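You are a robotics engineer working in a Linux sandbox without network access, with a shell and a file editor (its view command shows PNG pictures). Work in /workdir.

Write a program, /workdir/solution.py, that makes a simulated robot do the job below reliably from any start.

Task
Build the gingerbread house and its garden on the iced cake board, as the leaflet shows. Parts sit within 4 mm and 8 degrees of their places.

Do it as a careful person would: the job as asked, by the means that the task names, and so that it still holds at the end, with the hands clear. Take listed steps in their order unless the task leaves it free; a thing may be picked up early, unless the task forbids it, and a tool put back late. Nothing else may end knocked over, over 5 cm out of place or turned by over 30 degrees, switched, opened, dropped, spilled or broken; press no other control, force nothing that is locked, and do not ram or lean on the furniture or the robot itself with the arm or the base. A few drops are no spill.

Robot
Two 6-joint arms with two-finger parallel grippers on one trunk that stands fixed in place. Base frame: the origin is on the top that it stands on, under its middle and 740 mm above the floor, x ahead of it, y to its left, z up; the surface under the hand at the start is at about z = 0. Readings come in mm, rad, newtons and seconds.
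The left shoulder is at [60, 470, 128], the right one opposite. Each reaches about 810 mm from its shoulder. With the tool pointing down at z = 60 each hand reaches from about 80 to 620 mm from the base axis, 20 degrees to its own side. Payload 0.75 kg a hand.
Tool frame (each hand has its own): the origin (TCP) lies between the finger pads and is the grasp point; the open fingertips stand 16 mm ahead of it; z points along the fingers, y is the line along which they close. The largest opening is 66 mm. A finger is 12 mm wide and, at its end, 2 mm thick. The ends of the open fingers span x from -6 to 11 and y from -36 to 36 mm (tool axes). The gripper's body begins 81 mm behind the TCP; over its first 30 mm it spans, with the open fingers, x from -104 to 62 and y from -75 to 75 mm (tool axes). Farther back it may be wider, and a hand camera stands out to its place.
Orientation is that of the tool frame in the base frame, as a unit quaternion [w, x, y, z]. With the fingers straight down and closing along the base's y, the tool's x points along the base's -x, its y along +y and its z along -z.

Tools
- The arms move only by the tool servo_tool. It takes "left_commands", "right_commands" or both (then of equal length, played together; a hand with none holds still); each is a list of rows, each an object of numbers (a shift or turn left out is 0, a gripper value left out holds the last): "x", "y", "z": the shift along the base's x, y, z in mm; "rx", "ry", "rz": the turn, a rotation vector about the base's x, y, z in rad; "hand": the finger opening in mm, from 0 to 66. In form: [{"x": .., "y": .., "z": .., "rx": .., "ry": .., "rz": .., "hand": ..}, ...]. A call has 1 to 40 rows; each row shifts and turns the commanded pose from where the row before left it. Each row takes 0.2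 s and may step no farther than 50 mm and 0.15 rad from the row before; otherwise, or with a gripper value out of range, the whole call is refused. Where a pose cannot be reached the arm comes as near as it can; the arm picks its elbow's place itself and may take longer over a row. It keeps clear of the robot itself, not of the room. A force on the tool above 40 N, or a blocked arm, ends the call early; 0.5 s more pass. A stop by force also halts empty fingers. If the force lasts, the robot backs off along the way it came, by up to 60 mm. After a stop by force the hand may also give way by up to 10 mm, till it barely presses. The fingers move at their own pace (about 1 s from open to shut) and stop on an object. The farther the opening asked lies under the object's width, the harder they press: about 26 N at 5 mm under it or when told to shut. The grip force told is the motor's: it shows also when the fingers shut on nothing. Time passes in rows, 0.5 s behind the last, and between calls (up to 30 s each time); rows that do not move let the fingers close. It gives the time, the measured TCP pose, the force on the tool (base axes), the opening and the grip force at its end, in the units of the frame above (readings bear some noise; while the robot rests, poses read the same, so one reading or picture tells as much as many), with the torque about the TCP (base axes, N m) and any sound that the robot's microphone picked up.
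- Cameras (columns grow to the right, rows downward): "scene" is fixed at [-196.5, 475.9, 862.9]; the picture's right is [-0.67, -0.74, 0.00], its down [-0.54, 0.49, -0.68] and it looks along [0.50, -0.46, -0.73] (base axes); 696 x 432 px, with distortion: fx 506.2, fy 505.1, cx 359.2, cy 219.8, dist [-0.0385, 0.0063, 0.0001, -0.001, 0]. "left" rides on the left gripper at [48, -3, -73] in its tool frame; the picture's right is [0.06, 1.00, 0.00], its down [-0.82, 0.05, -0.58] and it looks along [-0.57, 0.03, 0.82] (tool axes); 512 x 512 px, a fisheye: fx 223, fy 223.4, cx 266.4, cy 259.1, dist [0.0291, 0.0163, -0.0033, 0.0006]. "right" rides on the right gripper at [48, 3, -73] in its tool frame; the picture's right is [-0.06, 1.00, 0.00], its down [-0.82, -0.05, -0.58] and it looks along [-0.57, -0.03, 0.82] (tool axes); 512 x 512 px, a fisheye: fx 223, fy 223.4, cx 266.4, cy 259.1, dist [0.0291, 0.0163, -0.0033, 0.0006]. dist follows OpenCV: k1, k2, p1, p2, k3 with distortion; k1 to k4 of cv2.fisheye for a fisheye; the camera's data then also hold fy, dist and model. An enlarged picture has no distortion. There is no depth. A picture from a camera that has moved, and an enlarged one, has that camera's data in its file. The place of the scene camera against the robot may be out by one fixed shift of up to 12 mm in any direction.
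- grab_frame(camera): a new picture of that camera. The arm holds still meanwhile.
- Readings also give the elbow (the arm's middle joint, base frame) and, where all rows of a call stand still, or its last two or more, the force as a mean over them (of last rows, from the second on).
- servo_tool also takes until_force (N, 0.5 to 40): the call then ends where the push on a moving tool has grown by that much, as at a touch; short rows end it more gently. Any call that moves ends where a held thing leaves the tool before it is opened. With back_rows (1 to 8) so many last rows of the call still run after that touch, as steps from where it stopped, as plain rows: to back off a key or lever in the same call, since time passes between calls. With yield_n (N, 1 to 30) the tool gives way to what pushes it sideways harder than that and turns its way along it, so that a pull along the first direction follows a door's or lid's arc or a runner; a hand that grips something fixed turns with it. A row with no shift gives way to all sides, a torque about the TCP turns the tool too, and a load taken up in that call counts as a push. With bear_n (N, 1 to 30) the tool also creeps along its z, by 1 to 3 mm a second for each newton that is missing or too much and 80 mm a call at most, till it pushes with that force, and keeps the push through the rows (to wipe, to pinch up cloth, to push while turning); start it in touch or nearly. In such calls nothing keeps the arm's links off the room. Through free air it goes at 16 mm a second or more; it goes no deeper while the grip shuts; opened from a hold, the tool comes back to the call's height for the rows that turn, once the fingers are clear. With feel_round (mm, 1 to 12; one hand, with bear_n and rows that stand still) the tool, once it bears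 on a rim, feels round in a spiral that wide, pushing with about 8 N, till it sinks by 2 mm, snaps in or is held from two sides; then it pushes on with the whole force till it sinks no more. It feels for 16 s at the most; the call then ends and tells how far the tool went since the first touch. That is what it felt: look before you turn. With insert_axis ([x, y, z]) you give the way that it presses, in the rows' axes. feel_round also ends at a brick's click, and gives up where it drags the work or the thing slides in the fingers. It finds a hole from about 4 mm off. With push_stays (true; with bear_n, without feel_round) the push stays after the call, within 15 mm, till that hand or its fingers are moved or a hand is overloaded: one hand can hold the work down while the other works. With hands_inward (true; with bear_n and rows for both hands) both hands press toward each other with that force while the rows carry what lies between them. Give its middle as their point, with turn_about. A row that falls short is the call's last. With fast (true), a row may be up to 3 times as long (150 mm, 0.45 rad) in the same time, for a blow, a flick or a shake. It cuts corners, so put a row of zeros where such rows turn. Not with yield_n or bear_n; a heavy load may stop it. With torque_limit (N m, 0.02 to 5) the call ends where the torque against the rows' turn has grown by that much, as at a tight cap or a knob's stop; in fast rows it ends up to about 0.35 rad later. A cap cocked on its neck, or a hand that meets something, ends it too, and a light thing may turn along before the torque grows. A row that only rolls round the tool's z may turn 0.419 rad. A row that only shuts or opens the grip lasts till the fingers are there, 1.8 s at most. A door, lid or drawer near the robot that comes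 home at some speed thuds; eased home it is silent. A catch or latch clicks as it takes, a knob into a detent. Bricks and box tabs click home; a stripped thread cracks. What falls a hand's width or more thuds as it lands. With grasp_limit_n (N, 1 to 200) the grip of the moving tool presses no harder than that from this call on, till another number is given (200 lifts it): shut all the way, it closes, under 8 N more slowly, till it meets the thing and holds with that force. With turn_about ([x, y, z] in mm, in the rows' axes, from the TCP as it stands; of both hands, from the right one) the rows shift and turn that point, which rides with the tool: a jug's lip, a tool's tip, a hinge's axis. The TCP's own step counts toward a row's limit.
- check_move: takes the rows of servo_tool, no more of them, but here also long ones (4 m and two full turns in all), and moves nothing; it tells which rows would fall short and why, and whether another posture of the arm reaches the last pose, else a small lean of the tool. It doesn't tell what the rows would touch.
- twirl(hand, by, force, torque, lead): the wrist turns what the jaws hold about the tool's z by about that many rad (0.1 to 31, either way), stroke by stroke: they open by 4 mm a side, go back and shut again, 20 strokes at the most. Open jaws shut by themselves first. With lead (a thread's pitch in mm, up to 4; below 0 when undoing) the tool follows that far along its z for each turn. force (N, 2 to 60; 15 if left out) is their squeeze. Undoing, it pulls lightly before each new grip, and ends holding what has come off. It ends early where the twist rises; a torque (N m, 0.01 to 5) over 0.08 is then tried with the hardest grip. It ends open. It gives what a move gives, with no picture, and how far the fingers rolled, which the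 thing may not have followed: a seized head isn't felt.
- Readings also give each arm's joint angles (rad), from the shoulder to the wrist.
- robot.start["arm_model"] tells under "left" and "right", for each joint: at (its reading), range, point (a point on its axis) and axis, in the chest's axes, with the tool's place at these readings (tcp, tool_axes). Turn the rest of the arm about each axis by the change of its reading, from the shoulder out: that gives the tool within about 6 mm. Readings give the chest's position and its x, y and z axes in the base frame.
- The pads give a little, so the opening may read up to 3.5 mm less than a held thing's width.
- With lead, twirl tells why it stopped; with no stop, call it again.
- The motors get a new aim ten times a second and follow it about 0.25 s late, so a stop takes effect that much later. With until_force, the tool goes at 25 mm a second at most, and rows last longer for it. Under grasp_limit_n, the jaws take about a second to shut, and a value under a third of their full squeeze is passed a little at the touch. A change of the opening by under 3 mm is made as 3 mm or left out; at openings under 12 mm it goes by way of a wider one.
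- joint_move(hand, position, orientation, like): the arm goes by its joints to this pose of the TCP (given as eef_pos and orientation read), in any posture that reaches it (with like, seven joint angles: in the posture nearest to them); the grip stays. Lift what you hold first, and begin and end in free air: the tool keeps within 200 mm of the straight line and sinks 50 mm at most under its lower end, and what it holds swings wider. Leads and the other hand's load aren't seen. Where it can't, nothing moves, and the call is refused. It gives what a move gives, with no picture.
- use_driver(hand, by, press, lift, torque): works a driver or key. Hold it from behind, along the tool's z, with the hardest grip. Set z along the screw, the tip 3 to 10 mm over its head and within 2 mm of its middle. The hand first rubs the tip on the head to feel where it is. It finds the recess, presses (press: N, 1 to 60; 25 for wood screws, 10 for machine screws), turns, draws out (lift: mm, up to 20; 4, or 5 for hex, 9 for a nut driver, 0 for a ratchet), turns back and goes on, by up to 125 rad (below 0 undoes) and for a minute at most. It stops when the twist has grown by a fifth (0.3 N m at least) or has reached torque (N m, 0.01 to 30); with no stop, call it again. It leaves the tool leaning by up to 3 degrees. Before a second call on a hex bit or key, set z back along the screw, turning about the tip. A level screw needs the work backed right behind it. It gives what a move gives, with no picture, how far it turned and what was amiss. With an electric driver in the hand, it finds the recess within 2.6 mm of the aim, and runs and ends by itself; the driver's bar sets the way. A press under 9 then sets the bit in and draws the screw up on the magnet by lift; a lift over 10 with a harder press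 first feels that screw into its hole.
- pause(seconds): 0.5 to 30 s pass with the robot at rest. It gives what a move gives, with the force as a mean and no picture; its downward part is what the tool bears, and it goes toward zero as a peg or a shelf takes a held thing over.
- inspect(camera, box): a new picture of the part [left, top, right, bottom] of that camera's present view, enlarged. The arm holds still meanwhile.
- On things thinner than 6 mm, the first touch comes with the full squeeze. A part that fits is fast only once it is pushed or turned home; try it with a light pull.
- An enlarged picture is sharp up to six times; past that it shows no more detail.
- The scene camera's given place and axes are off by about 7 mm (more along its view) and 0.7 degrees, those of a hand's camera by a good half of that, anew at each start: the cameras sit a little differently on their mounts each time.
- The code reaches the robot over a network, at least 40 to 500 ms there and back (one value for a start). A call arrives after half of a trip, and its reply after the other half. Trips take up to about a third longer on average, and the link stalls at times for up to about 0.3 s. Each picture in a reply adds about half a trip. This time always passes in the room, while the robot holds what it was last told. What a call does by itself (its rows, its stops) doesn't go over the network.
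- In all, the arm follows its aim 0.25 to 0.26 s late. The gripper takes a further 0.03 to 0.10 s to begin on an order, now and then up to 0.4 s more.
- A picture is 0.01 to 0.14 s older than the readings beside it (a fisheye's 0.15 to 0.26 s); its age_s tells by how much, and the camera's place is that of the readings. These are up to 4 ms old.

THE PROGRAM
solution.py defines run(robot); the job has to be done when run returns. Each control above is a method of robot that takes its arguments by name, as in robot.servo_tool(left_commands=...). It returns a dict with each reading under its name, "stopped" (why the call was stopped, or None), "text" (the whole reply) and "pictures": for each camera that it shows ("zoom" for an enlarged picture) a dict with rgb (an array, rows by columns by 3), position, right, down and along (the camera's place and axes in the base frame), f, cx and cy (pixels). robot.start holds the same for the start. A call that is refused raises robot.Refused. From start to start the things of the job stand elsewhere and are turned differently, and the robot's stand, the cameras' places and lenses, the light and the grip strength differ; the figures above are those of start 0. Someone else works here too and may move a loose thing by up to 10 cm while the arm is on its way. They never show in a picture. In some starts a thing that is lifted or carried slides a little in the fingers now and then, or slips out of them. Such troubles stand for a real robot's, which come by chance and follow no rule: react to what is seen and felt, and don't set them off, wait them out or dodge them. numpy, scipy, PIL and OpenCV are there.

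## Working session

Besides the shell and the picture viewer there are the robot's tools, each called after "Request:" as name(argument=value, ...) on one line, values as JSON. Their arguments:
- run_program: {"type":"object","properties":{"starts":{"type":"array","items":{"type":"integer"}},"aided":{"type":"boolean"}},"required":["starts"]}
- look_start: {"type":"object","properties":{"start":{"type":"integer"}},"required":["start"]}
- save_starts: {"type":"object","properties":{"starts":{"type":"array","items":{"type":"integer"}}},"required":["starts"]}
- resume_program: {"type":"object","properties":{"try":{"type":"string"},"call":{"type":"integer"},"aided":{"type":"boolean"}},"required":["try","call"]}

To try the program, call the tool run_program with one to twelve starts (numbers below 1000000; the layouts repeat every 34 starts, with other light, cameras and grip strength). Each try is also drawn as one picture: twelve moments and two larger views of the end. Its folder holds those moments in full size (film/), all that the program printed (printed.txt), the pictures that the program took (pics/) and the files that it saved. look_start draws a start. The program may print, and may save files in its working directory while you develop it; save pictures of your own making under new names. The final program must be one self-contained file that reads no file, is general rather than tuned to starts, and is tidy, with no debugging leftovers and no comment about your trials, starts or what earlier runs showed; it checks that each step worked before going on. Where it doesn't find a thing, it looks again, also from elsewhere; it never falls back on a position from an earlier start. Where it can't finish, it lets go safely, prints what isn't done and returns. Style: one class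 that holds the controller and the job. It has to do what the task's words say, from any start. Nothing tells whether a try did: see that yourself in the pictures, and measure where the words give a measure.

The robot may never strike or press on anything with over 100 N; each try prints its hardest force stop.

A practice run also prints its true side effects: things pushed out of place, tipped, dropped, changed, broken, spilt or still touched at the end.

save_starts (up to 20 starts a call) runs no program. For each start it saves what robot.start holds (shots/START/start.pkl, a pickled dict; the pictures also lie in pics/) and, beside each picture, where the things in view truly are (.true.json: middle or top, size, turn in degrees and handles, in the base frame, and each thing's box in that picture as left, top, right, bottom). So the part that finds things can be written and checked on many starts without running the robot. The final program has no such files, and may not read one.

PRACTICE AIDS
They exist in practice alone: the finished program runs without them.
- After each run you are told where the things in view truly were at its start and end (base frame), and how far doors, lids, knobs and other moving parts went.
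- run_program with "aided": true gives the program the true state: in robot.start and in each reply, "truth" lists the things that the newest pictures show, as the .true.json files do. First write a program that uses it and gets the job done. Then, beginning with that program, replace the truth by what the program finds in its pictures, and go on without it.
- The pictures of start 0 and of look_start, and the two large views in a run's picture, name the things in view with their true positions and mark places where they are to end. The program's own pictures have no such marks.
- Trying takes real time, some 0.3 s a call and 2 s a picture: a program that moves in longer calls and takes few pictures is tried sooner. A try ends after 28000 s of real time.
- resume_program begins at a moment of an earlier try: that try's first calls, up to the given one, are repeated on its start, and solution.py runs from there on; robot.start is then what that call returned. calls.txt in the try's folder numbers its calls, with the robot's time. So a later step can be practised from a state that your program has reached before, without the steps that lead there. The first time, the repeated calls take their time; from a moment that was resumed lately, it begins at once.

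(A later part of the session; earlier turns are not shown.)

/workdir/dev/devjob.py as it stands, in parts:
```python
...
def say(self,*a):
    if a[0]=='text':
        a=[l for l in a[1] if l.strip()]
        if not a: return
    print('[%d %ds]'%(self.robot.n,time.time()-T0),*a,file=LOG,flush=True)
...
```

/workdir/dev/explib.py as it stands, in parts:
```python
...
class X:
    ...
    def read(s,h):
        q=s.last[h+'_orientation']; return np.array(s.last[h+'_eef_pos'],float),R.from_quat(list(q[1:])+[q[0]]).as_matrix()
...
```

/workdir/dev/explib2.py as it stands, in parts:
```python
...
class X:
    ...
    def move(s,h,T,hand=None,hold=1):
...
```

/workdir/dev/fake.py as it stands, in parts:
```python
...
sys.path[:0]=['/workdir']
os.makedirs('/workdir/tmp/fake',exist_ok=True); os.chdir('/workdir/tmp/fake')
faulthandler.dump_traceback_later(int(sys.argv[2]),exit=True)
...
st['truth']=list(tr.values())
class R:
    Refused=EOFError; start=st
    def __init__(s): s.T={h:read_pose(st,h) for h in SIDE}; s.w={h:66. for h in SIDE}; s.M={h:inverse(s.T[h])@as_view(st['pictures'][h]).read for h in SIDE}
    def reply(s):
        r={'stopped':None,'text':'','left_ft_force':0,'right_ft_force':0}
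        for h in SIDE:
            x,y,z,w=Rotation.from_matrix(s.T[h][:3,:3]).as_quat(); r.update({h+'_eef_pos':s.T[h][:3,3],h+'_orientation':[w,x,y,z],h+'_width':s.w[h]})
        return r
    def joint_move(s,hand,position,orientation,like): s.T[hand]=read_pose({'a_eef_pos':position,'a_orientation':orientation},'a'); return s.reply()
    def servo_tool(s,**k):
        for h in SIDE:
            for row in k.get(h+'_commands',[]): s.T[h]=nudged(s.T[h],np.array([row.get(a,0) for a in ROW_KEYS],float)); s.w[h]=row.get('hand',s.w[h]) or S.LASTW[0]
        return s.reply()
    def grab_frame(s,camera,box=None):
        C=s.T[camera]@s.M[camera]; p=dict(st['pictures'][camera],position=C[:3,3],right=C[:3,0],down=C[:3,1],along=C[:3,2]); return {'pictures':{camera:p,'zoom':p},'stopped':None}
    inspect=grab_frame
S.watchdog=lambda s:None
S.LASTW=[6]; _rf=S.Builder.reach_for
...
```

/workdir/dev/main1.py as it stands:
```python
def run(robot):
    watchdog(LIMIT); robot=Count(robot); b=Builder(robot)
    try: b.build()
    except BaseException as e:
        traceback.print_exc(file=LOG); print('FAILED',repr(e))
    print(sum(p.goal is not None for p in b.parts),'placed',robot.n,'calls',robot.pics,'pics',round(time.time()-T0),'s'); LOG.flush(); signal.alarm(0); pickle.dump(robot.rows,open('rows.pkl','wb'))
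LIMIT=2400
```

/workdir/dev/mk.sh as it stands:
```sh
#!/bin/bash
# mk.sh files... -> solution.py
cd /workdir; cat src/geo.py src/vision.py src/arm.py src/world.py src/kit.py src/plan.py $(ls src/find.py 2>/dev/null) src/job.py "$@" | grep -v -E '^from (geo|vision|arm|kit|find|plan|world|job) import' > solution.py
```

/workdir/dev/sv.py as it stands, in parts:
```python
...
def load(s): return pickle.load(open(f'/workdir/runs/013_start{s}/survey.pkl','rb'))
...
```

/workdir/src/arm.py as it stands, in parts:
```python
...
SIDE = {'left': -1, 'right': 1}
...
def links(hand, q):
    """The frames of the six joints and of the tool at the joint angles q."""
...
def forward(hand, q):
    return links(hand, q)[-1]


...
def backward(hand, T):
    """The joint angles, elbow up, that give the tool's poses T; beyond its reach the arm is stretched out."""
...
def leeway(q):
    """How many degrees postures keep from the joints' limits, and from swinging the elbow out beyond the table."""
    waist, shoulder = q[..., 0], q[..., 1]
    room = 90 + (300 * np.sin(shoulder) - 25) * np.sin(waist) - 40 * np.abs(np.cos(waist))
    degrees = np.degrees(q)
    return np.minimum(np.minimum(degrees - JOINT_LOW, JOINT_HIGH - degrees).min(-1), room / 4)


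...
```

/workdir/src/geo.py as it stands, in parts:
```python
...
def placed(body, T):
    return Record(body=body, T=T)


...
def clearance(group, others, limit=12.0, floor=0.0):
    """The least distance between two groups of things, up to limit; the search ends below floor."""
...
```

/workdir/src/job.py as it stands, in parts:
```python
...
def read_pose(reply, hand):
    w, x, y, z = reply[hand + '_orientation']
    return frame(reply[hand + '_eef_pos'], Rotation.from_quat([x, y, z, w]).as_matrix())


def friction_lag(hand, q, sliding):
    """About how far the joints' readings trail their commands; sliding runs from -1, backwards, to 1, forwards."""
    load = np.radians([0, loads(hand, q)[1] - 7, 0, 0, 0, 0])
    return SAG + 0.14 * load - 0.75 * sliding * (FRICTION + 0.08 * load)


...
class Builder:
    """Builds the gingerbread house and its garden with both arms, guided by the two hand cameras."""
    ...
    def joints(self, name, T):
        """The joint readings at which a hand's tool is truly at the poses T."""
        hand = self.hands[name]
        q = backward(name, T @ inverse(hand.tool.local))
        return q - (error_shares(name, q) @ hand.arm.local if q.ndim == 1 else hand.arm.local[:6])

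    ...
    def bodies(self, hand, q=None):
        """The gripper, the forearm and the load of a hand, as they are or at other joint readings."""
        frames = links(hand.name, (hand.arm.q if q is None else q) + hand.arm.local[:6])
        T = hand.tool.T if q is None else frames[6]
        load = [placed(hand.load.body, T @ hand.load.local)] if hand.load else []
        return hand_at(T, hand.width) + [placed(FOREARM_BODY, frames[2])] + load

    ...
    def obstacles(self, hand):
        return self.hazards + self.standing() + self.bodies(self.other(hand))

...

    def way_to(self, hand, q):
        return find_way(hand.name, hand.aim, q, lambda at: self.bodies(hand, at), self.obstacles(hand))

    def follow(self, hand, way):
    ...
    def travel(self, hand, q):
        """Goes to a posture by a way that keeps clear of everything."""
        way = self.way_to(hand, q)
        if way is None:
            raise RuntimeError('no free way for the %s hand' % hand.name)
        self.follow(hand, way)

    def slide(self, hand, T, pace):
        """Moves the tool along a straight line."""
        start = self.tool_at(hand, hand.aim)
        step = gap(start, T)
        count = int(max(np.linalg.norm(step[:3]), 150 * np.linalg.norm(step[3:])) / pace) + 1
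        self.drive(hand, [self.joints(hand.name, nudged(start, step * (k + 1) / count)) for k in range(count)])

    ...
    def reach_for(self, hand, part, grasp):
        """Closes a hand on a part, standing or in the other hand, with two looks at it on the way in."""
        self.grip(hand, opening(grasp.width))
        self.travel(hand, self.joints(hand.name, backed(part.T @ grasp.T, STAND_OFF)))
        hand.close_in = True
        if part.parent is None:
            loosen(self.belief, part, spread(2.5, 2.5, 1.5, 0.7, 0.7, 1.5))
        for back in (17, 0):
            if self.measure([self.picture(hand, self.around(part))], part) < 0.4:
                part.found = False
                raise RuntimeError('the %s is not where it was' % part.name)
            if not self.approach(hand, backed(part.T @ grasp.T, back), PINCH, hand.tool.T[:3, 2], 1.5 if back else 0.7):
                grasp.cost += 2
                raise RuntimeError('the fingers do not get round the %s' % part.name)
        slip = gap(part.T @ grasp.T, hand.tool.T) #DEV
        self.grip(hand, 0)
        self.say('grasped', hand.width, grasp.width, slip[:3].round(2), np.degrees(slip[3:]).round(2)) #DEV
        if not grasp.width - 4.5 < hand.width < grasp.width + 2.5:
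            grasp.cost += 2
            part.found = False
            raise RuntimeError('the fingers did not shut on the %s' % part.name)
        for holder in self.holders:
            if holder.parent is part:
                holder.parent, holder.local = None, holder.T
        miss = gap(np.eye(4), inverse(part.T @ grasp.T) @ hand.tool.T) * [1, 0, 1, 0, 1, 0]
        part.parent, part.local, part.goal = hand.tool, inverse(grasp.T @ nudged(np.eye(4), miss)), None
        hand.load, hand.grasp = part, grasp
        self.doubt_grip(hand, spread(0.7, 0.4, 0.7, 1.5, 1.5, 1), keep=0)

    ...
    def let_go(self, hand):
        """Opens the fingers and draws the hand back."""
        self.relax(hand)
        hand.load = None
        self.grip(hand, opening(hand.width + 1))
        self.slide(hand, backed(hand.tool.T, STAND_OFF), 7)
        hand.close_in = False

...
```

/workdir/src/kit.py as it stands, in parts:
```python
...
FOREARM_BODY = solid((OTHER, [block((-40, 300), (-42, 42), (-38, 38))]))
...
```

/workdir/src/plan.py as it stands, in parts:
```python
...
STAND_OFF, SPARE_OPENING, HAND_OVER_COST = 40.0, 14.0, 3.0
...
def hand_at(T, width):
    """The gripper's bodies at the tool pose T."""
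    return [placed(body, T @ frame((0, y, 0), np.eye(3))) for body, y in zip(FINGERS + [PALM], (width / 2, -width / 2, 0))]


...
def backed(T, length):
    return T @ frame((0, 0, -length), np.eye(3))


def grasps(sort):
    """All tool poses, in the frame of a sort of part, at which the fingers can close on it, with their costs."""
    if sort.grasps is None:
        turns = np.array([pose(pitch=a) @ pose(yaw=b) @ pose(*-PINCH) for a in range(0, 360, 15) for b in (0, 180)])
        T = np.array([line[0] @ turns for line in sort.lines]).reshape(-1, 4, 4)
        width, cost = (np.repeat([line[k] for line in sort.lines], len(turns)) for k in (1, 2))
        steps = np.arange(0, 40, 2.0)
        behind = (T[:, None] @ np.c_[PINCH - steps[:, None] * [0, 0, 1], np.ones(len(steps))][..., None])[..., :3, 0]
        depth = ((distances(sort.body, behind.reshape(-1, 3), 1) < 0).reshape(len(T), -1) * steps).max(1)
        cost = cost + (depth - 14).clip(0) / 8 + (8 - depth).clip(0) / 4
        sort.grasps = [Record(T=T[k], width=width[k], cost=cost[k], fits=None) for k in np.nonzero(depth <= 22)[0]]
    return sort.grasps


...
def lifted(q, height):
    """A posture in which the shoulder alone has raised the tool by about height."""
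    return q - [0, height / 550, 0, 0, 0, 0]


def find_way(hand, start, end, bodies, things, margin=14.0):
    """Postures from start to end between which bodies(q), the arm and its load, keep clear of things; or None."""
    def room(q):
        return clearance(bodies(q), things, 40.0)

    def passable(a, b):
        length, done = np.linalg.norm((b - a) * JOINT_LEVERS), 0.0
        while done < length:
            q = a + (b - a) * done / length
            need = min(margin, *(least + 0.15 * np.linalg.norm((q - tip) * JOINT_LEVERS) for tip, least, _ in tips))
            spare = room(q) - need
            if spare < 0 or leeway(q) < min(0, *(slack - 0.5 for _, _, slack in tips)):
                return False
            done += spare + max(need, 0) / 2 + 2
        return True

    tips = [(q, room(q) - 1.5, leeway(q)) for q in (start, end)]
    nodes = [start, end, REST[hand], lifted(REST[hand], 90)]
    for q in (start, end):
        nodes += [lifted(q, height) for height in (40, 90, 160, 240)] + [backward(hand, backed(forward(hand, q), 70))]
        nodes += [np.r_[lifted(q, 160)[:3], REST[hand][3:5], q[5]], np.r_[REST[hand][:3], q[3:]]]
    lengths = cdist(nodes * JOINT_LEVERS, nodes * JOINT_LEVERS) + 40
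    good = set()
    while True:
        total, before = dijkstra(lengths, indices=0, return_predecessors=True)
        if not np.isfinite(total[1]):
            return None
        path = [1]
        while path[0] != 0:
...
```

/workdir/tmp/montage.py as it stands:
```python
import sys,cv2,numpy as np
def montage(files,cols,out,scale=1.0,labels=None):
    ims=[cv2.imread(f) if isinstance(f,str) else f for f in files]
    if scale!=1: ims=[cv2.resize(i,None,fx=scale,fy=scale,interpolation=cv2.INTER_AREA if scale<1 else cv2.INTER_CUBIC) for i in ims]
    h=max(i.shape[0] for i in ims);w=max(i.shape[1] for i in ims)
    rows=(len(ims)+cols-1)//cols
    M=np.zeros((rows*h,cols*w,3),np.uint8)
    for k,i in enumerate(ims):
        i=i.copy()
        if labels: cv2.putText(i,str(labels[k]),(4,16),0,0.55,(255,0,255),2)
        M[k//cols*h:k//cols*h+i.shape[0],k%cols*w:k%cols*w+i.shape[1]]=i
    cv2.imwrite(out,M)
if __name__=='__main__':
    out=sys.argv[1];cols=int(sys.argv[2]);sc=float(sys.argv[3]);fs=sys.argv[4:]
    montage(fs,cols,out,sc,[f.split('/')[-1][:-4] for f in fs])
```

```bash
cd /workdir; python3 - <<'E'
p='/workdir/dev/fake.py'; s=open(p).read()
s=s.replace("    def reply(s):","""    def rub(s,h):
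        if not hasattr(s,'q'): s.q={k:backward(k,read_pose(st,k)) for k in SIDE}
        c=backward(h,s.T[h]); a,b=friction_lag(h,c,1/.75*FR),friction_lag(h,c,-1/.75*FR); s.q[h]=np.clip(s.q[h],c+a,c+b)
    def real(s,h): s.rub(h); return forward(h,s.q[h])
    def reply(s):""")
s=s.replace("Rotation.from_matrix(s.T[h][:3,:3]).as_quat(); r.update({h+'_eef_pos':s.T[h][:3,3]","Rotation.from_matrix(s.real(h)[:3,:3]).as_quat(); r.update({h+'_eef_pos':s.real(h)[:3,3]")
s=s.replace("s.w[h]=row.get","s.rub(h); s.w[h]=row.get")
s=s.replace("C=s.T[camera]@","C=s.real(camera)@")
s=s.replace("class R:","FR=float(sys.argv[3]) if len(sys.argv)>3 else 1.0\nclass R:")
open(p,'w').write(s)
E
time timeout 500 python3 dev/fake.py 2 480 | tail -30; grep -E "ROUTE|PLACED|TROUBLE|CAL|SURVEY" tmp/fake/log.txt | cut -c1-200 | sed 's/array//g'
```

```text
split-top tree: no free way for the right hand
split-top tree: no free way for the right hand
split-top tree: no free way for the right hand
split-top tree: no free way for the right hand
split-top tree: no free way for the right hand
split-top tree: no free way for the right hand
9 placed 554 calls 148 pics 51 s
[27 1s] CAL left 7 [1. 1. 1.] [0. 0. 0. 0. 0. 0. 0. 0. 0. 0.] [0. 0. 0. 0. 0. 0.]
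[50 2s] CAL right 7 [1. 1. 1.] [0. 0. 0. 0. 0. 0. 0. 0. 0. 0.] [0. 0. 0. 0. 0. 0.]
[80 3s] SURVEY 12 views 17 found
[80 3s] ROUTE window gable [('left', ([ 0.,  0., 92.]), ([ 0.,  0., -1.]))] 4.440892098500626e-16
[120 4s] PLACED window gable attempt 0 True miss 0.24 mm 0.29 deg
[120 5s] ROUTE doorway gable [('left', ([ 0.,  0., 92.]), ([ 0.,  0., -1.]))] 4.440892098500626e-16
[163 6s] PLACED doorway gable attempt 0 True miss 0.24 mm 0.29 deg
[163 8s] ROUTE wall [('left', ([ 0.,  0., 46.]), ([ 0.,  0., -1.]))] 1.3609627275010572
[225 9s] PLACED wall attempt 0 True miss 0.23 mm 0.29 deg
[225 10s] ROUTE wall [('left', ([ 0.,  0., 46.]), ([ 0.,  0., -1.]))] 1.3603362437648845
[285 12s] PLACED wall attempt 0 True miss 0.25 mm 0.28 deg
[285 12s] ROUTE door [('right', ([-5.,  0., 31.]), ([ 0.26,  0.  , -0.97]))] 0.5173179774997914
[329 14s] PLACED door attempt 0 True miss 0.08 mm 0.29 deg
[329 14s] ROUTE roof [('left', ([ 0.,  0., 14.]), ([-0.13, -0.22, -0.97]))] 2.068693614358512
[372 16s] PLACED roof attempt 0 True miss 0.36 mm 0.29 deg
[372 20s] ROUTE roof [('left', ([ 0.,  0., 14.]), ([ 0.13,  0.22, -0.97])), ('right', ([-50.,   3.,   3.]), ([0.87, 0.5 , 0.  ])), ('left', ([-0.,  0., 16.]), ([ 0.35, -0
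[449 22s] PLACED roof attempt 0 True miss 0.34 mm 0.29 deg
[449 22s] ROUTE chimney [('right', ([ 0.,  0., 24.]), ([ 0.,  0., -1.]))] 0.05573362365977461
[486 26s] PLACED chimney attempt 0 True miss 0.49 mm 0.23 deg
[486 31s] ROUTE split-top tree [('right', ([-9.,  0., 28.]), ([ 0.71,  0.  , -0.71])), ('left', ([ 9.,  0., 42.]), ([-0.5 ,  0.  , -0.87]))] 8.644975821104147
[546 33s] PLACED split-top tree attempt 0 True miss 0.11 mm 0.24 deg
[546 33s] ROUTE split-top tree [('right', ([ 0.,  0., 24.]), ([ 0.,  0., -1.]))] 0.2635714285714289
[548 36s] TROUBLE split-top tree no free way for the right hand
[548 36s] ROUTE split-top tree [('right', ([ 0.,  0., 24.]), ([ 0.,  0., -1.]))] 0.2635714285714289
[549 39s] TROUBLE split-top tree no free way for the right hand
[549 39s] ROUTE split-top tree [('right', ([ 0.,  0., 24.]), ([ 0.,  0., -1.]))] 0.2635714285714289
[550 41s] TROUBLE split-top tree no free way for the right hand
[550 42s] ROUTE split-top tree [('right', ([ 0.,  0., 24.]), ([ 0.,  0., -1.]))] 0.2635714285714289
[551 44s] TROUBLE split-top tree no free way for the right hand
[551 45s] ROUTE split-top tree [('right', ([ 0.,  0., 24.]), ([ 0.,  0., -1.]))] 0.2635714285714289
[552 47s] TROUBLE split-top tree no free way for the right hand
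[552 48s] ROUTE split-top tree [('right', ([ 0.,  0., 24.]), ([ 0.,  0., -1.]))] 0.2635714285714289
[553 50s] TROUBLE split-top tree no free way for the right hand
real	0m51.619s
user	0m50.771s
sys	0m0.290s
```

```bash
cd /workdir; grep -B12 -m1 "TROUBLE split" tmp/fake/log.txt | cut -c1-160;  grep -E "way (right|left)" tmp/fake/log.txt | tail -9; cat >> dev/devjob.py <<'E'
_way=Builder.way_to
def way_to(self,hand,q):
    w=_way(self,hand,q)
    if w is None:
        ob=self.obstacles(hand); self.say('NOWAY',hand.name,np.degrees(hand.aim).round(),np.degrees(q).round(),[(round(float(leeway(x))),round(clearance(self.bodies(hand,x),ob,40),1)) for x in (hand.aim,q)])
        pickle.dump(dict(hand=hand.name,a=hand.aim,b=q,things=[placed(t.body,t.T) for t in ob],off=hand.arm.local,width=hand.width,load=hand.load and placed(hand.load.body,hand.load.local)),open('noway%d.pkl'%self.robot.n,'wb'))
    return w
Builder.way_to=way_to
E
dev/mk.sh dev/devjob.py dev/main1.py; timeout 500 python3 dev/fake.py 2 480 | tail -1; grep NOWAY tmp/fake/log.txt
```

```text
[531 32s]   app 2.73 lost 0.0 [-0.01  0.03  0.  ] [ 0.24  0.02 -0.04] 0
[532 32s]   app 0.73 lost 0.0 [-0.01  0.02  0.  ] [ 0.24  0.02 -0.04] 0
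[533 32s]   down lost 0.0 [ 0.01 -0.02 11.43] [-0.24 -0.02  0.04] 0
[534 32s]   down lost 0.0 [ 0.01 -0.02  8.42] [-0.24 -0.02  0.04] 0
[535 32s]   down lost 0.0 [ 0.01 -0.02  5.42] [-0.24 -0.02  0.04] 0
[536 32s]   down lost 0.0 [ 0.01 -0.02  2.42] [-0.24 -0.02  0.04] 0
[537 32s]   down lost 0.0 [ 0.01 -0.02 -0.58] [-0.24 -0.02  0.04] 0
[538 32s]   down lost 0.0 [ 0.01 -0.02 -3.58] [-0.24 -0.02  0.04] 0
[541 32s] DOWN 0 height -3.6
[546 33s] PLACED split-top tree attempt 0 True miss 0.11 mm 0.24 deg
[546 33s] ROUTE split-top tree [('right', array([ 0.,  0., 24.]), array([ 0.,  0., -1.]))] 0.2635714285714289
[546 33s] way left 2 [ 17. -14.  98.  -0.  96.  17.]
[548 36s] TROUBLE split-top tree no free way for the right hand
[486 31s] way left 1 [ 17. -14.  98.  -0.  96.  17.]
[488 31s] way right 2 [ 56.  45.  61. -25. 112. -35.]
[499 31s] way right 2 [ 53.   6.  86.  37.  60. 122.]
[503 31s] way left 1 [ 61.   6.  71.  10.  75. 161.]
[517 31s] way right 1 [ 17. -14.  98.  -0.  96.  17.]
[518 32s] way left 2 [ 83.   6. 116. -36.  58. -82.]
[520 32s] way right 1 [  46.   52.   51.   58.   85. -137.]
[546 33s] way left 2 [ 17. -14.  98.  -0.  96.  17.]
[553 50s] way right 1 [ 17. -14.  98.  -0.  96.  17.]
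9 placed 554 calls 148 pics 53 s
[463 26s] NOWAY left [ 17. -14.  98.  -0.  96.  17.] [ 103.    1.  142. -118.   58.   26.] [(6, 40.0), (7, 31.1)]
[548 37s] NOWAY right [  46.   52.   51.   58.   85. -137.] [ 30.   4. 114.  -0.  62. 120.] [(14, 25.5), (13, 7.1)]
[549 40s] NOWAY right [  46.   52.   51.   58.   85. -137.] [ 30.   4. 114.  -0.  62. 120.] [(14, 25.5), (13, 7.1)]
[550 43s] NOWAY right [  46.   52.   51.   58.   85. -137.] [ 30.   4. 114.  -0.  62. 120.] [(14, 25.5), (13, 7.1)]
[551 46s] NOWAY right [  46.   52.   51.   58.   85. -137.] [ 30.   4. 114.  -0.  62. 120.] [(14, 25.5), (13, 7.1)]
[552 49s] NOWAY right [  46.   52.   51.   58.   85. -137.] [ 30.   4. 114.  -0.  62. 120.] [(14, 25.5), (13, 7.1)]
[553 52s] NOWAY right [  46.   52.   51.   58.   85. -137.] [ 30.   4. 114.  -0.  62. 120.] [(14, 25.5), (13, 7.1)]
```

```bash
cd /workdir; cat > dev/noway.py <<'E'
from dv import *
from job import *
for f in sys.argv[1:]:
    d=pickle.load(open(f,'rb')); h=d['hand']
    def bodies(q):
        fr=links(h,q+d['off'][:6]); return hand_at(fr[6],d['width'])+[placed(FOREARM_BODY,fr[2])]+([placed(d['load'].body,fr[6]@d['load'].T)] if d['load'] else [])
    for q in (d['a'],d['b']):
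        print(forward(h,q)[:3,3].round(),[(k,j,round(c,1),t.T[:3,3].round()) for k,b in enumerate(bodies(q)) for j,t in enumerate(d['things']) for c in [clearance([b],[t],30)] if c<20])
        print([round(clearance(bodies(lifted(q,z)),d['things'],40),1) for z in range(0,120,10)])
    for m in (14,7,3):
        t=time.time(); w=find_way(h,d['a'],d['b'],bodies,d['things'],m); print(m,w and len(w),'%.1fs'%(time.time()-t))
E
cd dev; python3 noway.py ../tmp/fake/noway463.pkl ../tmp/fake/noway548.pkl
```

```text
[330. 385. 265.] []
[np.float64(40.0), np.float64(40.0), np.float64(40.0), np.float64(40.0), np.float64(40.0), np.float64(40.0), np.float64(40.0), np.float64(40.0), np.float64(40.0), np.float64(40.0), np.float64(40.0), np.float64(40.0)]
[123.  76. 148.] []
[np.float64(31.1), np.float64(32.1), np.float64(32.3), np.float64(33.0), np.float64(30.9), np.float64(28.1), np.float64(26.1), np.float64(24.8), np.float64(25.8), np.float64(26.3), np.float64(23.7), np.float64(20.5)]
14 None 2.2s
7 None 2.2s
3 None 2.1s
[326.  50.  93.] []
[np.float64(25.5), np.float64(27.1), np.float64(26.7), np.float64(27.6), np.float64(31.3), np.float64(34.3), np.float64(34.3), np.float64(36.9), np.float64(39.6), np.float64(40.0), np.float64(40.0), np.float64(40.0)]
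[ 360. -298.   84.] [(0, 25, np.float64(7.1), array([ 360., -295.,   10.])), (1, 25, np.float64(7.1), array([ 360., -295.,   10.]))]
[np.float64(7.1), np.float64(6.1), np.float64(9.1), np.float64(15.2), np.float64(21.3), np.float64(27.5), np.float64(33.7), np.float64(39.7), np.float64(40.0), np.float64(40.0), np.float64(40.0), np.float64(40.0)]
14 None 2.8s
7 None 2.5s
3 2 0.5s
```

```bash
cd /workdir; python3 - <<'E'
p='/workdir/src/job.py'; s=open(p).read()
s=s.replace('''    def way_to(self, hand, q):
        return find_way(hand.name, hand.aim, q, lambda at: self.bodies(hand, at), self.obstacles(hand))
''','''    def way_to(self, hand, q, margin=14.0):
        return find_way(hand.name, hand.aim, q, lambda at: self.bodies(hand, at), self.obstacles(hand), margin)
''')
s=s.replace("way = self.way_to(hand, q)\n        if way is None:","way = self.way_to(hand, q) or self.way_to(hand, q, 5.0)\n        if way is None:")
s=s.replace('''        self.travel(hand, self.joints(hand.name, backed(part.T @ grasp.T, STAND_OFF)))
        hand.close_in = True
''','''        first = stand_off(part.T @ grasp.T, hand.width, [part])
        self.travel(hand, self.joints(hand.name, backed(part.T @ grasp.T, first)))
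        hand.close_in = True
''')
s=s.replace("for back in (17, 0):","for back in (first - 23, 0):")
s=s.replace('''        self.slide(hand, backed(hand.tool.T, STAND_OFF), 7)
''','''        self.slide(hand, backed(hand.tool.T, stand_off(hand.tool.T, hand.width, self.parts_near(hand))), 6)
''')
s=s.replace("self.parts_near(hand)","[part for part in self.parts if part.found]")
open(p,'w').write(s)
p='/workdir/src/plan.py'; s=open(p).read()
s=s.replace('''def grasps(sort):''','''def stand_off(T, width, things):
    """How far a hand has to draw back from the tool pose T to be well clear of things."""
    return next((back for back in (STAND_OFF, 52, 64) if clearance(hand_at(backed(T, back), width), things, 13, 13) >= 13), 76)


def grasps(sort):''')
s=s.replace("least + 0.15 * np.linalg","least + 0.1 * np.linalg")
s=s.replace("def find_way(hand, start, end, bodies, things, margin=14.0):","def find_way(hand, start, end, bodies, things, margin):")
s=s.replace("nodes += [lifted(q, height) for height in (40, 90, 160, 240)] + [backward(hand, backed(forward(hand, q), 70))]",
"nodes += [lifted(q, height) for height in (40, 90, 160, 240)]\n        nodes += [backward(hand, move(forward(hand, q), 60)) for move in (backed, raised)]")
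open(p,'w').write(s)
p='/workdir/dev/devjob.py'; s=open(p).read()
s=s.replace("def way_to(self,hand,q):\n    w=_way(self,hand,q)","def way_to(self,hand,q,m=14.):\n    w=_way(self,hand,q,m)").replace("'NOWAY',","'NOWAY',m,")
open(p,'w').write(s)
E
sed -i "s|os.makedirs('/workdir/tmp/fake',exist_ok=True); os.chdir('/workdir/tmp/fake')|W='/workdir/tmp/fake'+sys.argv[1]; os.makedirs(W,exist_ok=True); os.chdir(W)|" dev/fake.py
sed -i "s|^S.watchdog=lambda s:None|S.watchdog=lambda s:None; S.Builder.dump_survey=lambda *a:None|" dev/fake.py
dev/mk.sh dev/devjob.py dev/main1.py; for s in 2 3 4 5 6 7 8 9; do echo $s; done | xargs -P2 -I{} sh -c 'OMP_NUM_THREADS=1 timeout 280 python3 dev/fake.py {} 270 2>&1 | tail -3 | sed "s/^/{}: /"'; grep -h NOWAY tmp/fake?/log.txt | cut -c1-150
```

```text
2: 17 placed 908 calls 244 pics 56 s
3: 17 placed 875 calls 236 pics 59 s
5: 17 placed 898 calls 239 pics 59 s
4: 17 placed 872 calls 236 pics 72 s
6: 17 placed 895 calls 239 pics 67 s
7: 17 placed 966 calls 253 pics 76 s
8: 17 placed 898 calls 239 pics 63 s
9: 17 placed 896 calls 239 pics 71 s
[464 28s] NOWAY 14.0 left [ 17. -14.  98.  -0.  96.  17.] [ 103.    1.  142. -118.   58.   26.] [(6, 40.0), (7, 31.1)]
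[156 16s] NOWAY 14.0 right [  74.   -2.  141. -121.   26.  104.] [ 17. -14.  98.  -0.  96.  17.] [(9, 31.4), (6, 40.0)]
[846 57s] NOWAY 14.0 left [ 17. -14.  98.   0.  96.  17.] [104.  -7. 140. -80.  46. 119.] [(6, 40.0), (6, 31.6)]
[334 34s] NOWAY 14.0 right [ 17. -14.  98.  -0.  96.  17.] [  65.   -0.  139. -134.   31.   82.] [(6, 40.0), (11, 30.4)]
[843 66s] NOWAY 14.0 left [ 17. -14.  98.   0.  96.  17.] [104.  -2. 145. -97.  55.  73.] [(6, 40.0), (5, 31.9)]
[843 68s] NOWAY 14.0 left [ 17. -14.  98.   0.  96.  17.] [100.  -7. 140. -82.  43. 118.] [(6, 40.0), (6, 34.9)]
[843 71s] NOWAY 14.0 left [ 17. -14.  98.   0.  96.  17.] [104.  -6. 144. -96.  53. 133.] [(6, 40.0), (6, 40.0)]
[90 9s] NOWAY 14.0 right [ 17. -14.  98.  -0.  96.  17.] [ 82.  52.  54. -66.  90. 108.] [(6, 40.0), (14, 27.4)]
[130 9s] NOWAY 14.0 right [ 17. -14.  98.   0.  96.  17.] [  75.   -3.  142. -121.   26.  104.] [(6, 40.0), (8, 31.2)]
[823 57s] NOWAY 14.0 left [ 17. -14.  98.   0.  96.  17.] [ 100.   -3.  143. -112.   44.  108.] [(6, 40.0), (7, 31.1)]
[823 59s] NOWAY 14.0 left [ 17. -14.  98.   0.  96.  17.] [ 90.  -8. 141. -99.  25. 119.] [(6, 40.0), (6, 26.0)]
[823 62s] NOWAY 14.0 left [ 17. -14.  98.   0.  96.  17.] [  98.   -3.  139. -100.   34.  161.] [(6, 40.0), (9, 27.1)]
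[866 66s] NOWAY 14.0 left [ 17. -14.  98.   0.  96.  17.] [104.  -8. 141. -79.  46. 119.] [(6, 40.0), (4, 35.7)]
[92 7s] NOWAY 14.0 right [ 17. -14.  98.  -0.  96.  17.] [103.   6. 140. -86.  63.  76.] [(6, 40.0), (7, 24.8)]
[92 10s] NOWAY 14.0 right [ 17. -14.  98.  -0.  96.  17.] [ 104.    4.  146. -101.   62.   86.] [(6, 40.0), (4, 27.8)]
[843 69s] NOWAY 14.0 right [ 85.  43.  46. -15.  90.  89.] [ 41.  20. 107. -32.  88. -37.] [(16, 10.0), (27, 13.9)]
[90 9s] NOWAY 14.0 right [ 17. -14.  98.  -0.  96.  17.] [ 82.  52.  54. -66.  90. 108.] [(6, 40.0), (14, 27.8)]
[867 65s] NOWAY 14.0 left [ 17. -14.  98.   0.  96.  17.] [103.  -2. 146. -97.  54.  73.] [(6, 40.0), (4, 34.6)]
[867 67s] NOWAY 14.0 left [ 17. -14.  98.   0.  96.  17.] [ 99.  -8. 141. -82.  42. 118.] [(6, 40.0), (5, 35.2)]
[867 70s] NOWAY 14.0 left [ 17. -14.  98.   0.  96.  17.] [104.  -6. 144. -97.  52. 134.] [(6, 40.0), (6, 40.0)]
```

Request:
run_program(starts=[36,37,38,39], aided=true)

```text
start 36: the program ran to its end; ended at 2612 s after 1007 calls; force stops 0; side effects: none; picture: runs/014_start36/film.png
truly, at the start (base frame, mm): iced cake board middle [263.0, 14.0, 15.0], turned 86.0 degrees; doorway gable middle [425.0, 392.0, 64.0], turned -90.0 degrees; gingerbread wall middle [360.0, 392.0, 40.0], turned -90.0 degrees; gingerbread roof middle [237.0, 357.0, 22.0], turned 91.0 degrees; window gable middle [425.0, 248.0, 64.0], turned -90.0 degrees; gingerbread wall middle [360.0, 248.0, 40.0], turned -90.0 degrees; gingerbread roof middle [120.0, 271.0, 12.0], turned -85.0 degrees; split-top tree biscuit middle [360.0, -205.0, 41.0], turned -90.0 degrees; pointed tree biscuit middle [425.0, -205.0, 46.0], turned -90.0 degrees; gingerbread fence middle [285.0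, -208.0, 27.0], turned -90.0 degrees; candy cane middle [360.0, -397.0, 46.0], turned -90.0 degrees; split-top tree biscuit middle [360.0, -295.0, 41.0], turned -90.0 degrees; pointed tree biscuit middle [425.0, -295.0, 46.0], turned -90.0 degrees; gingerbread fence middle [285.0, -303.0, 27.0], turned -90.0 degrees; candy cane middle [425.0, -397.0, 46.0], turned -90.0 degrees; chocolate door biscuit middle [215.0, -205.0, 32.0], turned -90.0 degrees
truly, at the end (base frame, mm): iced cake board middle [263.0, 12.0, 15.0], turned 86.0 degrees; doorway gable middle [258.0, 13.0, 68.0], turned -93.0 degrees; gingerbread wall middle [215.0, -24.0, 44.0], turned 175.0 degrees; gingerbread roof middle [210.0, -34.0, 97.0], turned 10.0 degrees; window gable middle [178.0, 19.0, 68.0], turned -94.0 degrees; gingerbread wall middle [220.0, 56.0, 44.0], turned 175.0 degrees; gingerbread roof middle [220.0, 56.0, 100.0], turned 175.0 degrees; split-top tree biscuit middle [360.0, -205.0, 41.0], turned -90.0 degrees; pointed tree biscuit middle [425.0, -205.0, 46.0], turned -90.0 degrees; gingerbread fence middle [285.0, -208.0, 27.0], turned -90.0 degrees; candy cane middle [360.0, -397.0, 46.0], turned -90.0 degrees; split-top tree biscuit middle [360.0, -295.0, 41.0], turned -90.0 degrees; pointed tree biscuit middle [425.0, -295.0, 46.0], turned -90.0 degrees; gingerbread fence middle [285.0, -303.0, 27.0], turned -90.0 degrees; candy cane middle [425.0, -397.0, 46.0], turned -90.0 degrees; chocolate door biscuit middle [286.0, -11.0, 36.0], turned 175.0 degrees
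roof: the roof does not sit in its place
roof: the roof does not sit in its place
roof: a move was stopped: stopped in row 6 (right hand): the arm was blocked; the commanded pose is now the measured one
roof: a move was stopped: stopped in row 4 (right hand): the arm was blocked; the commanded pose is now the measured one
roof: a move was stopped: stopped in row 5 (right hand): the arm was blocked; the commanded pose is now the measured one
FAILED KeyboardInterrupt('watchdog')
6 placed 1007 calls 311 pics 2400 s

start 37: the program ran to its end; ended at 1370 s after 689 calls; force stops 0; side effects: none; picture: runs/014_start37/film.png
truly, at the start (base frame, mm): iced cake board middle [302.0, 8.0, 15.0], turned -86.0 degrees; doorway gable middle [433.0, 395.0, 64.0], turned -90.0 degrees; gingerbread wall middle [368.0, 396.0, 40.0], turned -90.0 degrees; gingerbread roof middle [253.0, 397.0, 22.0], turned -90.0 degrees; window gable middle [432.0, 251.0, 64.0], turned -90.0 degrees; gingerbread wall middle [367.0, 252.0, 40.0], turned -90.0 degrees; gingerbread roof middle [254.0, 239.0, 22.0], turned -27.0 degrees; split-top tree biscuit middle [360.0, -205.0, 41.0], turned -90.0 degrees; pointed tree biscuit middle [425.0, -205.0, 46.0], turned -90.0 degrees; gingerbread fence middle [285.0, -208.0, 27.0], turned -90.0 degrees; candy cane middle [360.0, -397.0, 46.0], turned -90.0 degrees; split-top tree biscuit middle [360.0, -295.0, 41.0], turned -90.0 degrees; pointed tree biscuit middle [425.0, -295.0, 46.0], turned -90.0 degrees; gingerbread fence middle [285.0, -303.0, 27.0], turned -90.0 degrees; candy cane middle [425.0, -397.0, 46.0], turned -90.0 degrees; chocolate door biscuit middle [215.0, -205.0, 32.0], turned -90.0 degrees
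truly, at the end (base frame, mm): iced cake board middle [303.0, 4.0, 15.0], turned -86.0 degrees; doorway gable middle [308.0, 4.0, 68.0], turned 94.0 degrees; gingerbread wall middle [350.0, -33.0, 44.0], turned 4.0 degrees; gingerbread roof middle [336.0, 117.0, 38.0], turned 173.0 degrees; window gable middle [388.0, 9.0, 68.0], turned 94.0 degrees; gingerbread wall middle [346.0, 47.0, 44.0], turned 4.0 degrees; gingerbread roof middle [350.0, -33.0, 100.0], turned 4.0 degrees; split-top tree biscuit middle [360.0, -205.0, 41.0], turned -90.0 degrees; pointed tree biscuit middle [425.0, -205.0, 46.0], turned -90.0 degrees; gingerbread fence middle [285.0, -208.0, 27.0], turned -90.0 degrees; candy cane middle [360.0, -397.0, 46.0], turned -90.0 degrees; split-top tree biscuit middle [360.0, -295.0, 41.0], turned -90.0 degrees; pointed tree biscuit middle [425.0, -295.0, 46.0], turned -90.0 degrees; gingerbread fence middle [285.0, -303.0, 27.0], turned -90.0 degrees; candy cane middle [425.0, -397.0, 46.0], turned -90.0 degrees; chocolate door biscuit middle [277.0, 24.0, 36.0], turned 4.0 degrees
roof: the roof does not sit in its place
roof: the fingers do not get round the roof
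roof: the fingers do not get round the roof
roof: the fingers do not get round the roof
roof: the roof does not sit in its place
roof: the roof does not sit in its place
6 placed 689 calls 171 pics 1257 s

start 38: the program ran to its end; ended at 637 s after 162 calls; force stops 0; side effects: none; picture: runs/014_start38/film.png
truly, at the start (base frame, mm): iced cake board middle [319.0, -1.0, 15.0], turned -89.0 degrees; doorway gable middle [437.0, 392.0, 64.0], turned -90.0 degrees; gingerbread wall middle [372.0, 392.0, 40.0], turned -90.0 degrees; gingerbread roof middle [272.0, 386.0, 22.0], turned -84.0 degrees; window gable middle [437.0, 248.0, 64.0], turned -90.0 degrees; gingerbread wall middle [372.0, 248.0, 40.0], turned -90.0 degrees; gingerbread roof middle [142.0, 213.0, 18.0], turned 8.0 degrees; split-top tree biscuit middle [360.0, -205.0, 41.0], turned -90.0 degrees; pointed tree biscuit middle [425.0, -205.0, 46.0], turned -90.0 degrees; gingerbread fence middle [285.0, -208.0, 27.0], turned -90.0 degrees; candy cane middle [360.0, -397.0, 46.0], turned -90.0 degrees; split-top tree biscuit middle [360.0, -295.0, 41.0], turned -90.0 degrees; pointed tree biscuit middle [425.0, -295.0, 46.0], turned -90.0 degrees; gingerbread fence middle [285.0, -303.0, 27.0], turned -90.0 degrees; candy cane middle [425.0, -397.0, 46.0], turned -90.0 degrees; chocolate door biscuit middle [215.0, -205.0, 32.0], turned -90.0 degrees
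truly, at the end (base frame, mm): iced cake board middle [319.0, -1.0, 15.0], turned -89.0 degrees; doorway gable middle [437.0, 392.0, 64.0], turned -90.0 degrees; gingerbread wall middle [372.0, 392.0, 40.0], turned -90.0 degrees; gingerbread roof middle [272.0, 386.0, 22.0], turned -84.0 degrees; window gable middle [437.0, 248.0, 64.0], turned -90.0 degrees; gingerbread wall middle [372.0, 248.0, 40.0], turned -90.0 degrees; gingerbread roof middle [142.0, 213.0, 18.0], turned 8.0 degrees; split-top tree biscuit middle [360.0, -205.0, 41.0], turned -90.0 degrees; pointed tree biscuit middle [425.0, -205.0, 46.0], turned -90.0 degrees; gingerbread fence middle [285.0, -208.0, 27.0], turned -90.0 degrees; candy cane middle [360.0, -397.0, 46.0], turned -90.0 degrees; split-top tree biscuit middle [360.0, -295.0, 41.0], turned -90.0 degrees; pointed tree biscuit middle [425.0, -295.0, 46.0], turned -90.0 degrees; gingerbread fence middle [285.0, -303.0, 27.0], turned -90.0 degrees; candy cane middle [425.0, -397.0, 46.0], turned -90.0 degrees; chocolate door biscuit middle [215.0, -205.0, 32.0], turned -90.0 degrees
FAILED RuntimeError('a move was stopped: stopped in row 9 (right hand): the arm was blocked; the commanded pose is now the measured one')
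0 placed 162 calls 67 pics 567 s

start 39: the program ran to its end; ended at 2273 s after 1071 calls; force stops 0; side effects: none; picture: runs/014_start39/film.png
truly, at the start (base frame, mm): iced cake board middle [310.0, 10.0, 15.0], turned -90.0 degrees; doorway gable middle [425.0, 392.0, 64.0], turned -90.0 degrees; gingerbread wall middle [360.0, 392.0, 40.0], turned -90.0 degrees; gingerbread roof middle [209.0, 358.0, 22.0], turned 144.0 degrees; window gable middle [425.0, 248.0, 64.0], turned -90.0 degrees; gingerbread wall middle [360.0, 248.0, 40.0], turned -90.0 degrees; gingerbread roof middle [123.0, 164.0, 17.0], turned -100.0 degrees; split-top tree biscuit middle [368.0, -209.0, 41.0], turned -91.0 degrees; pointed tree biscuit middle [433.0, -210.0, 46.0], turned -91.0 degrees; gingerbread fence middle [292.0, -211.0, 27.0], turned -91.0 degrees; candy cane middle [365.0, -400.0, 46.0], turned -91.0 degrees; split-top tree biscuit middle [367.0, -299.0, 41.0], turned -91.0 degrees; pointed tree biscuit middle [432.0, -300.0, 46.0], turned -91.0 degrees; gingerbread fence middle [291.0, -306.0, 27.0], turned -91.0 degrees; candy cane middle [430.0, -401.0, 46.0], turned -91.0 degrees; chocolate door biscuit middle [223.0, -207.0, 32.0], turned -91.0 degrees
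truly, at the end (base frame, mm): iced cake board middle [311.0, 9.0, 15.0], turned -90.0 degrees; doorway gable middle [317.0, 8.0, 68.0], turned 90.0 degrees; gingerbread wall middle [356.0, 48.0, 44.0], turned -180.0 degrees; gingerbread roof middle [356.0, 48.0, 100.0], turned -180.0 degrees; window gable middle [397.0, 8.0, 68.0], turned 90.0 degrees; gingerbread wall middle [356.0, -32.0, 44.0], turned 0.0 degrees; gingerbread roof middle [357.0, -32.0, 100.0], turned 0.0 degrees; split-top tree biscuit middle [362.0, 105.0, 45.0], turned 0.0 degrees; pointed tree biscuit middle [431.0, -209.0, 46.0], turned -91.0 degrees; gingerbread fence middle [291.0, -211.0, 27.0], turned -91.0 degrees; candy cane middle [364.0, -400.0, 46.0], turned -90.0 degrees; split-top tree biscuit middle [361.0, -93.0, 45.0], turned 0.0 degrees; pointed tree biscuit middle [430.0, -299.0, 46.0], turned -91.0 degrees; gingerbread fence middle [290.0, -306.0, 27.0], turned -91.0 degrees; candy cane middle [429.0, -401.0, 46.0], turned -90.0 degrees; chocolate door biscuit middle [287.0, 30.0, 36.0], turned 0.0 degrees
roof: the roof does not sit in its place
roof: the fingers did not shut on the roof
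roof: the fingers do not get round the roof
roof: the roof does not sit in its place
split-top tree: the split-top tree does not sit in its place
split-top tree: the split-top tree is not where it was
split-top tree: the split-top tree is not where it was
split-top tree: the split-top tree is not where it was
split-top tree: the split-top tree is not where it was
split-top tree: the split-top tree is not where it was
9 placed 1071 calls 273 pics 1971 s
```

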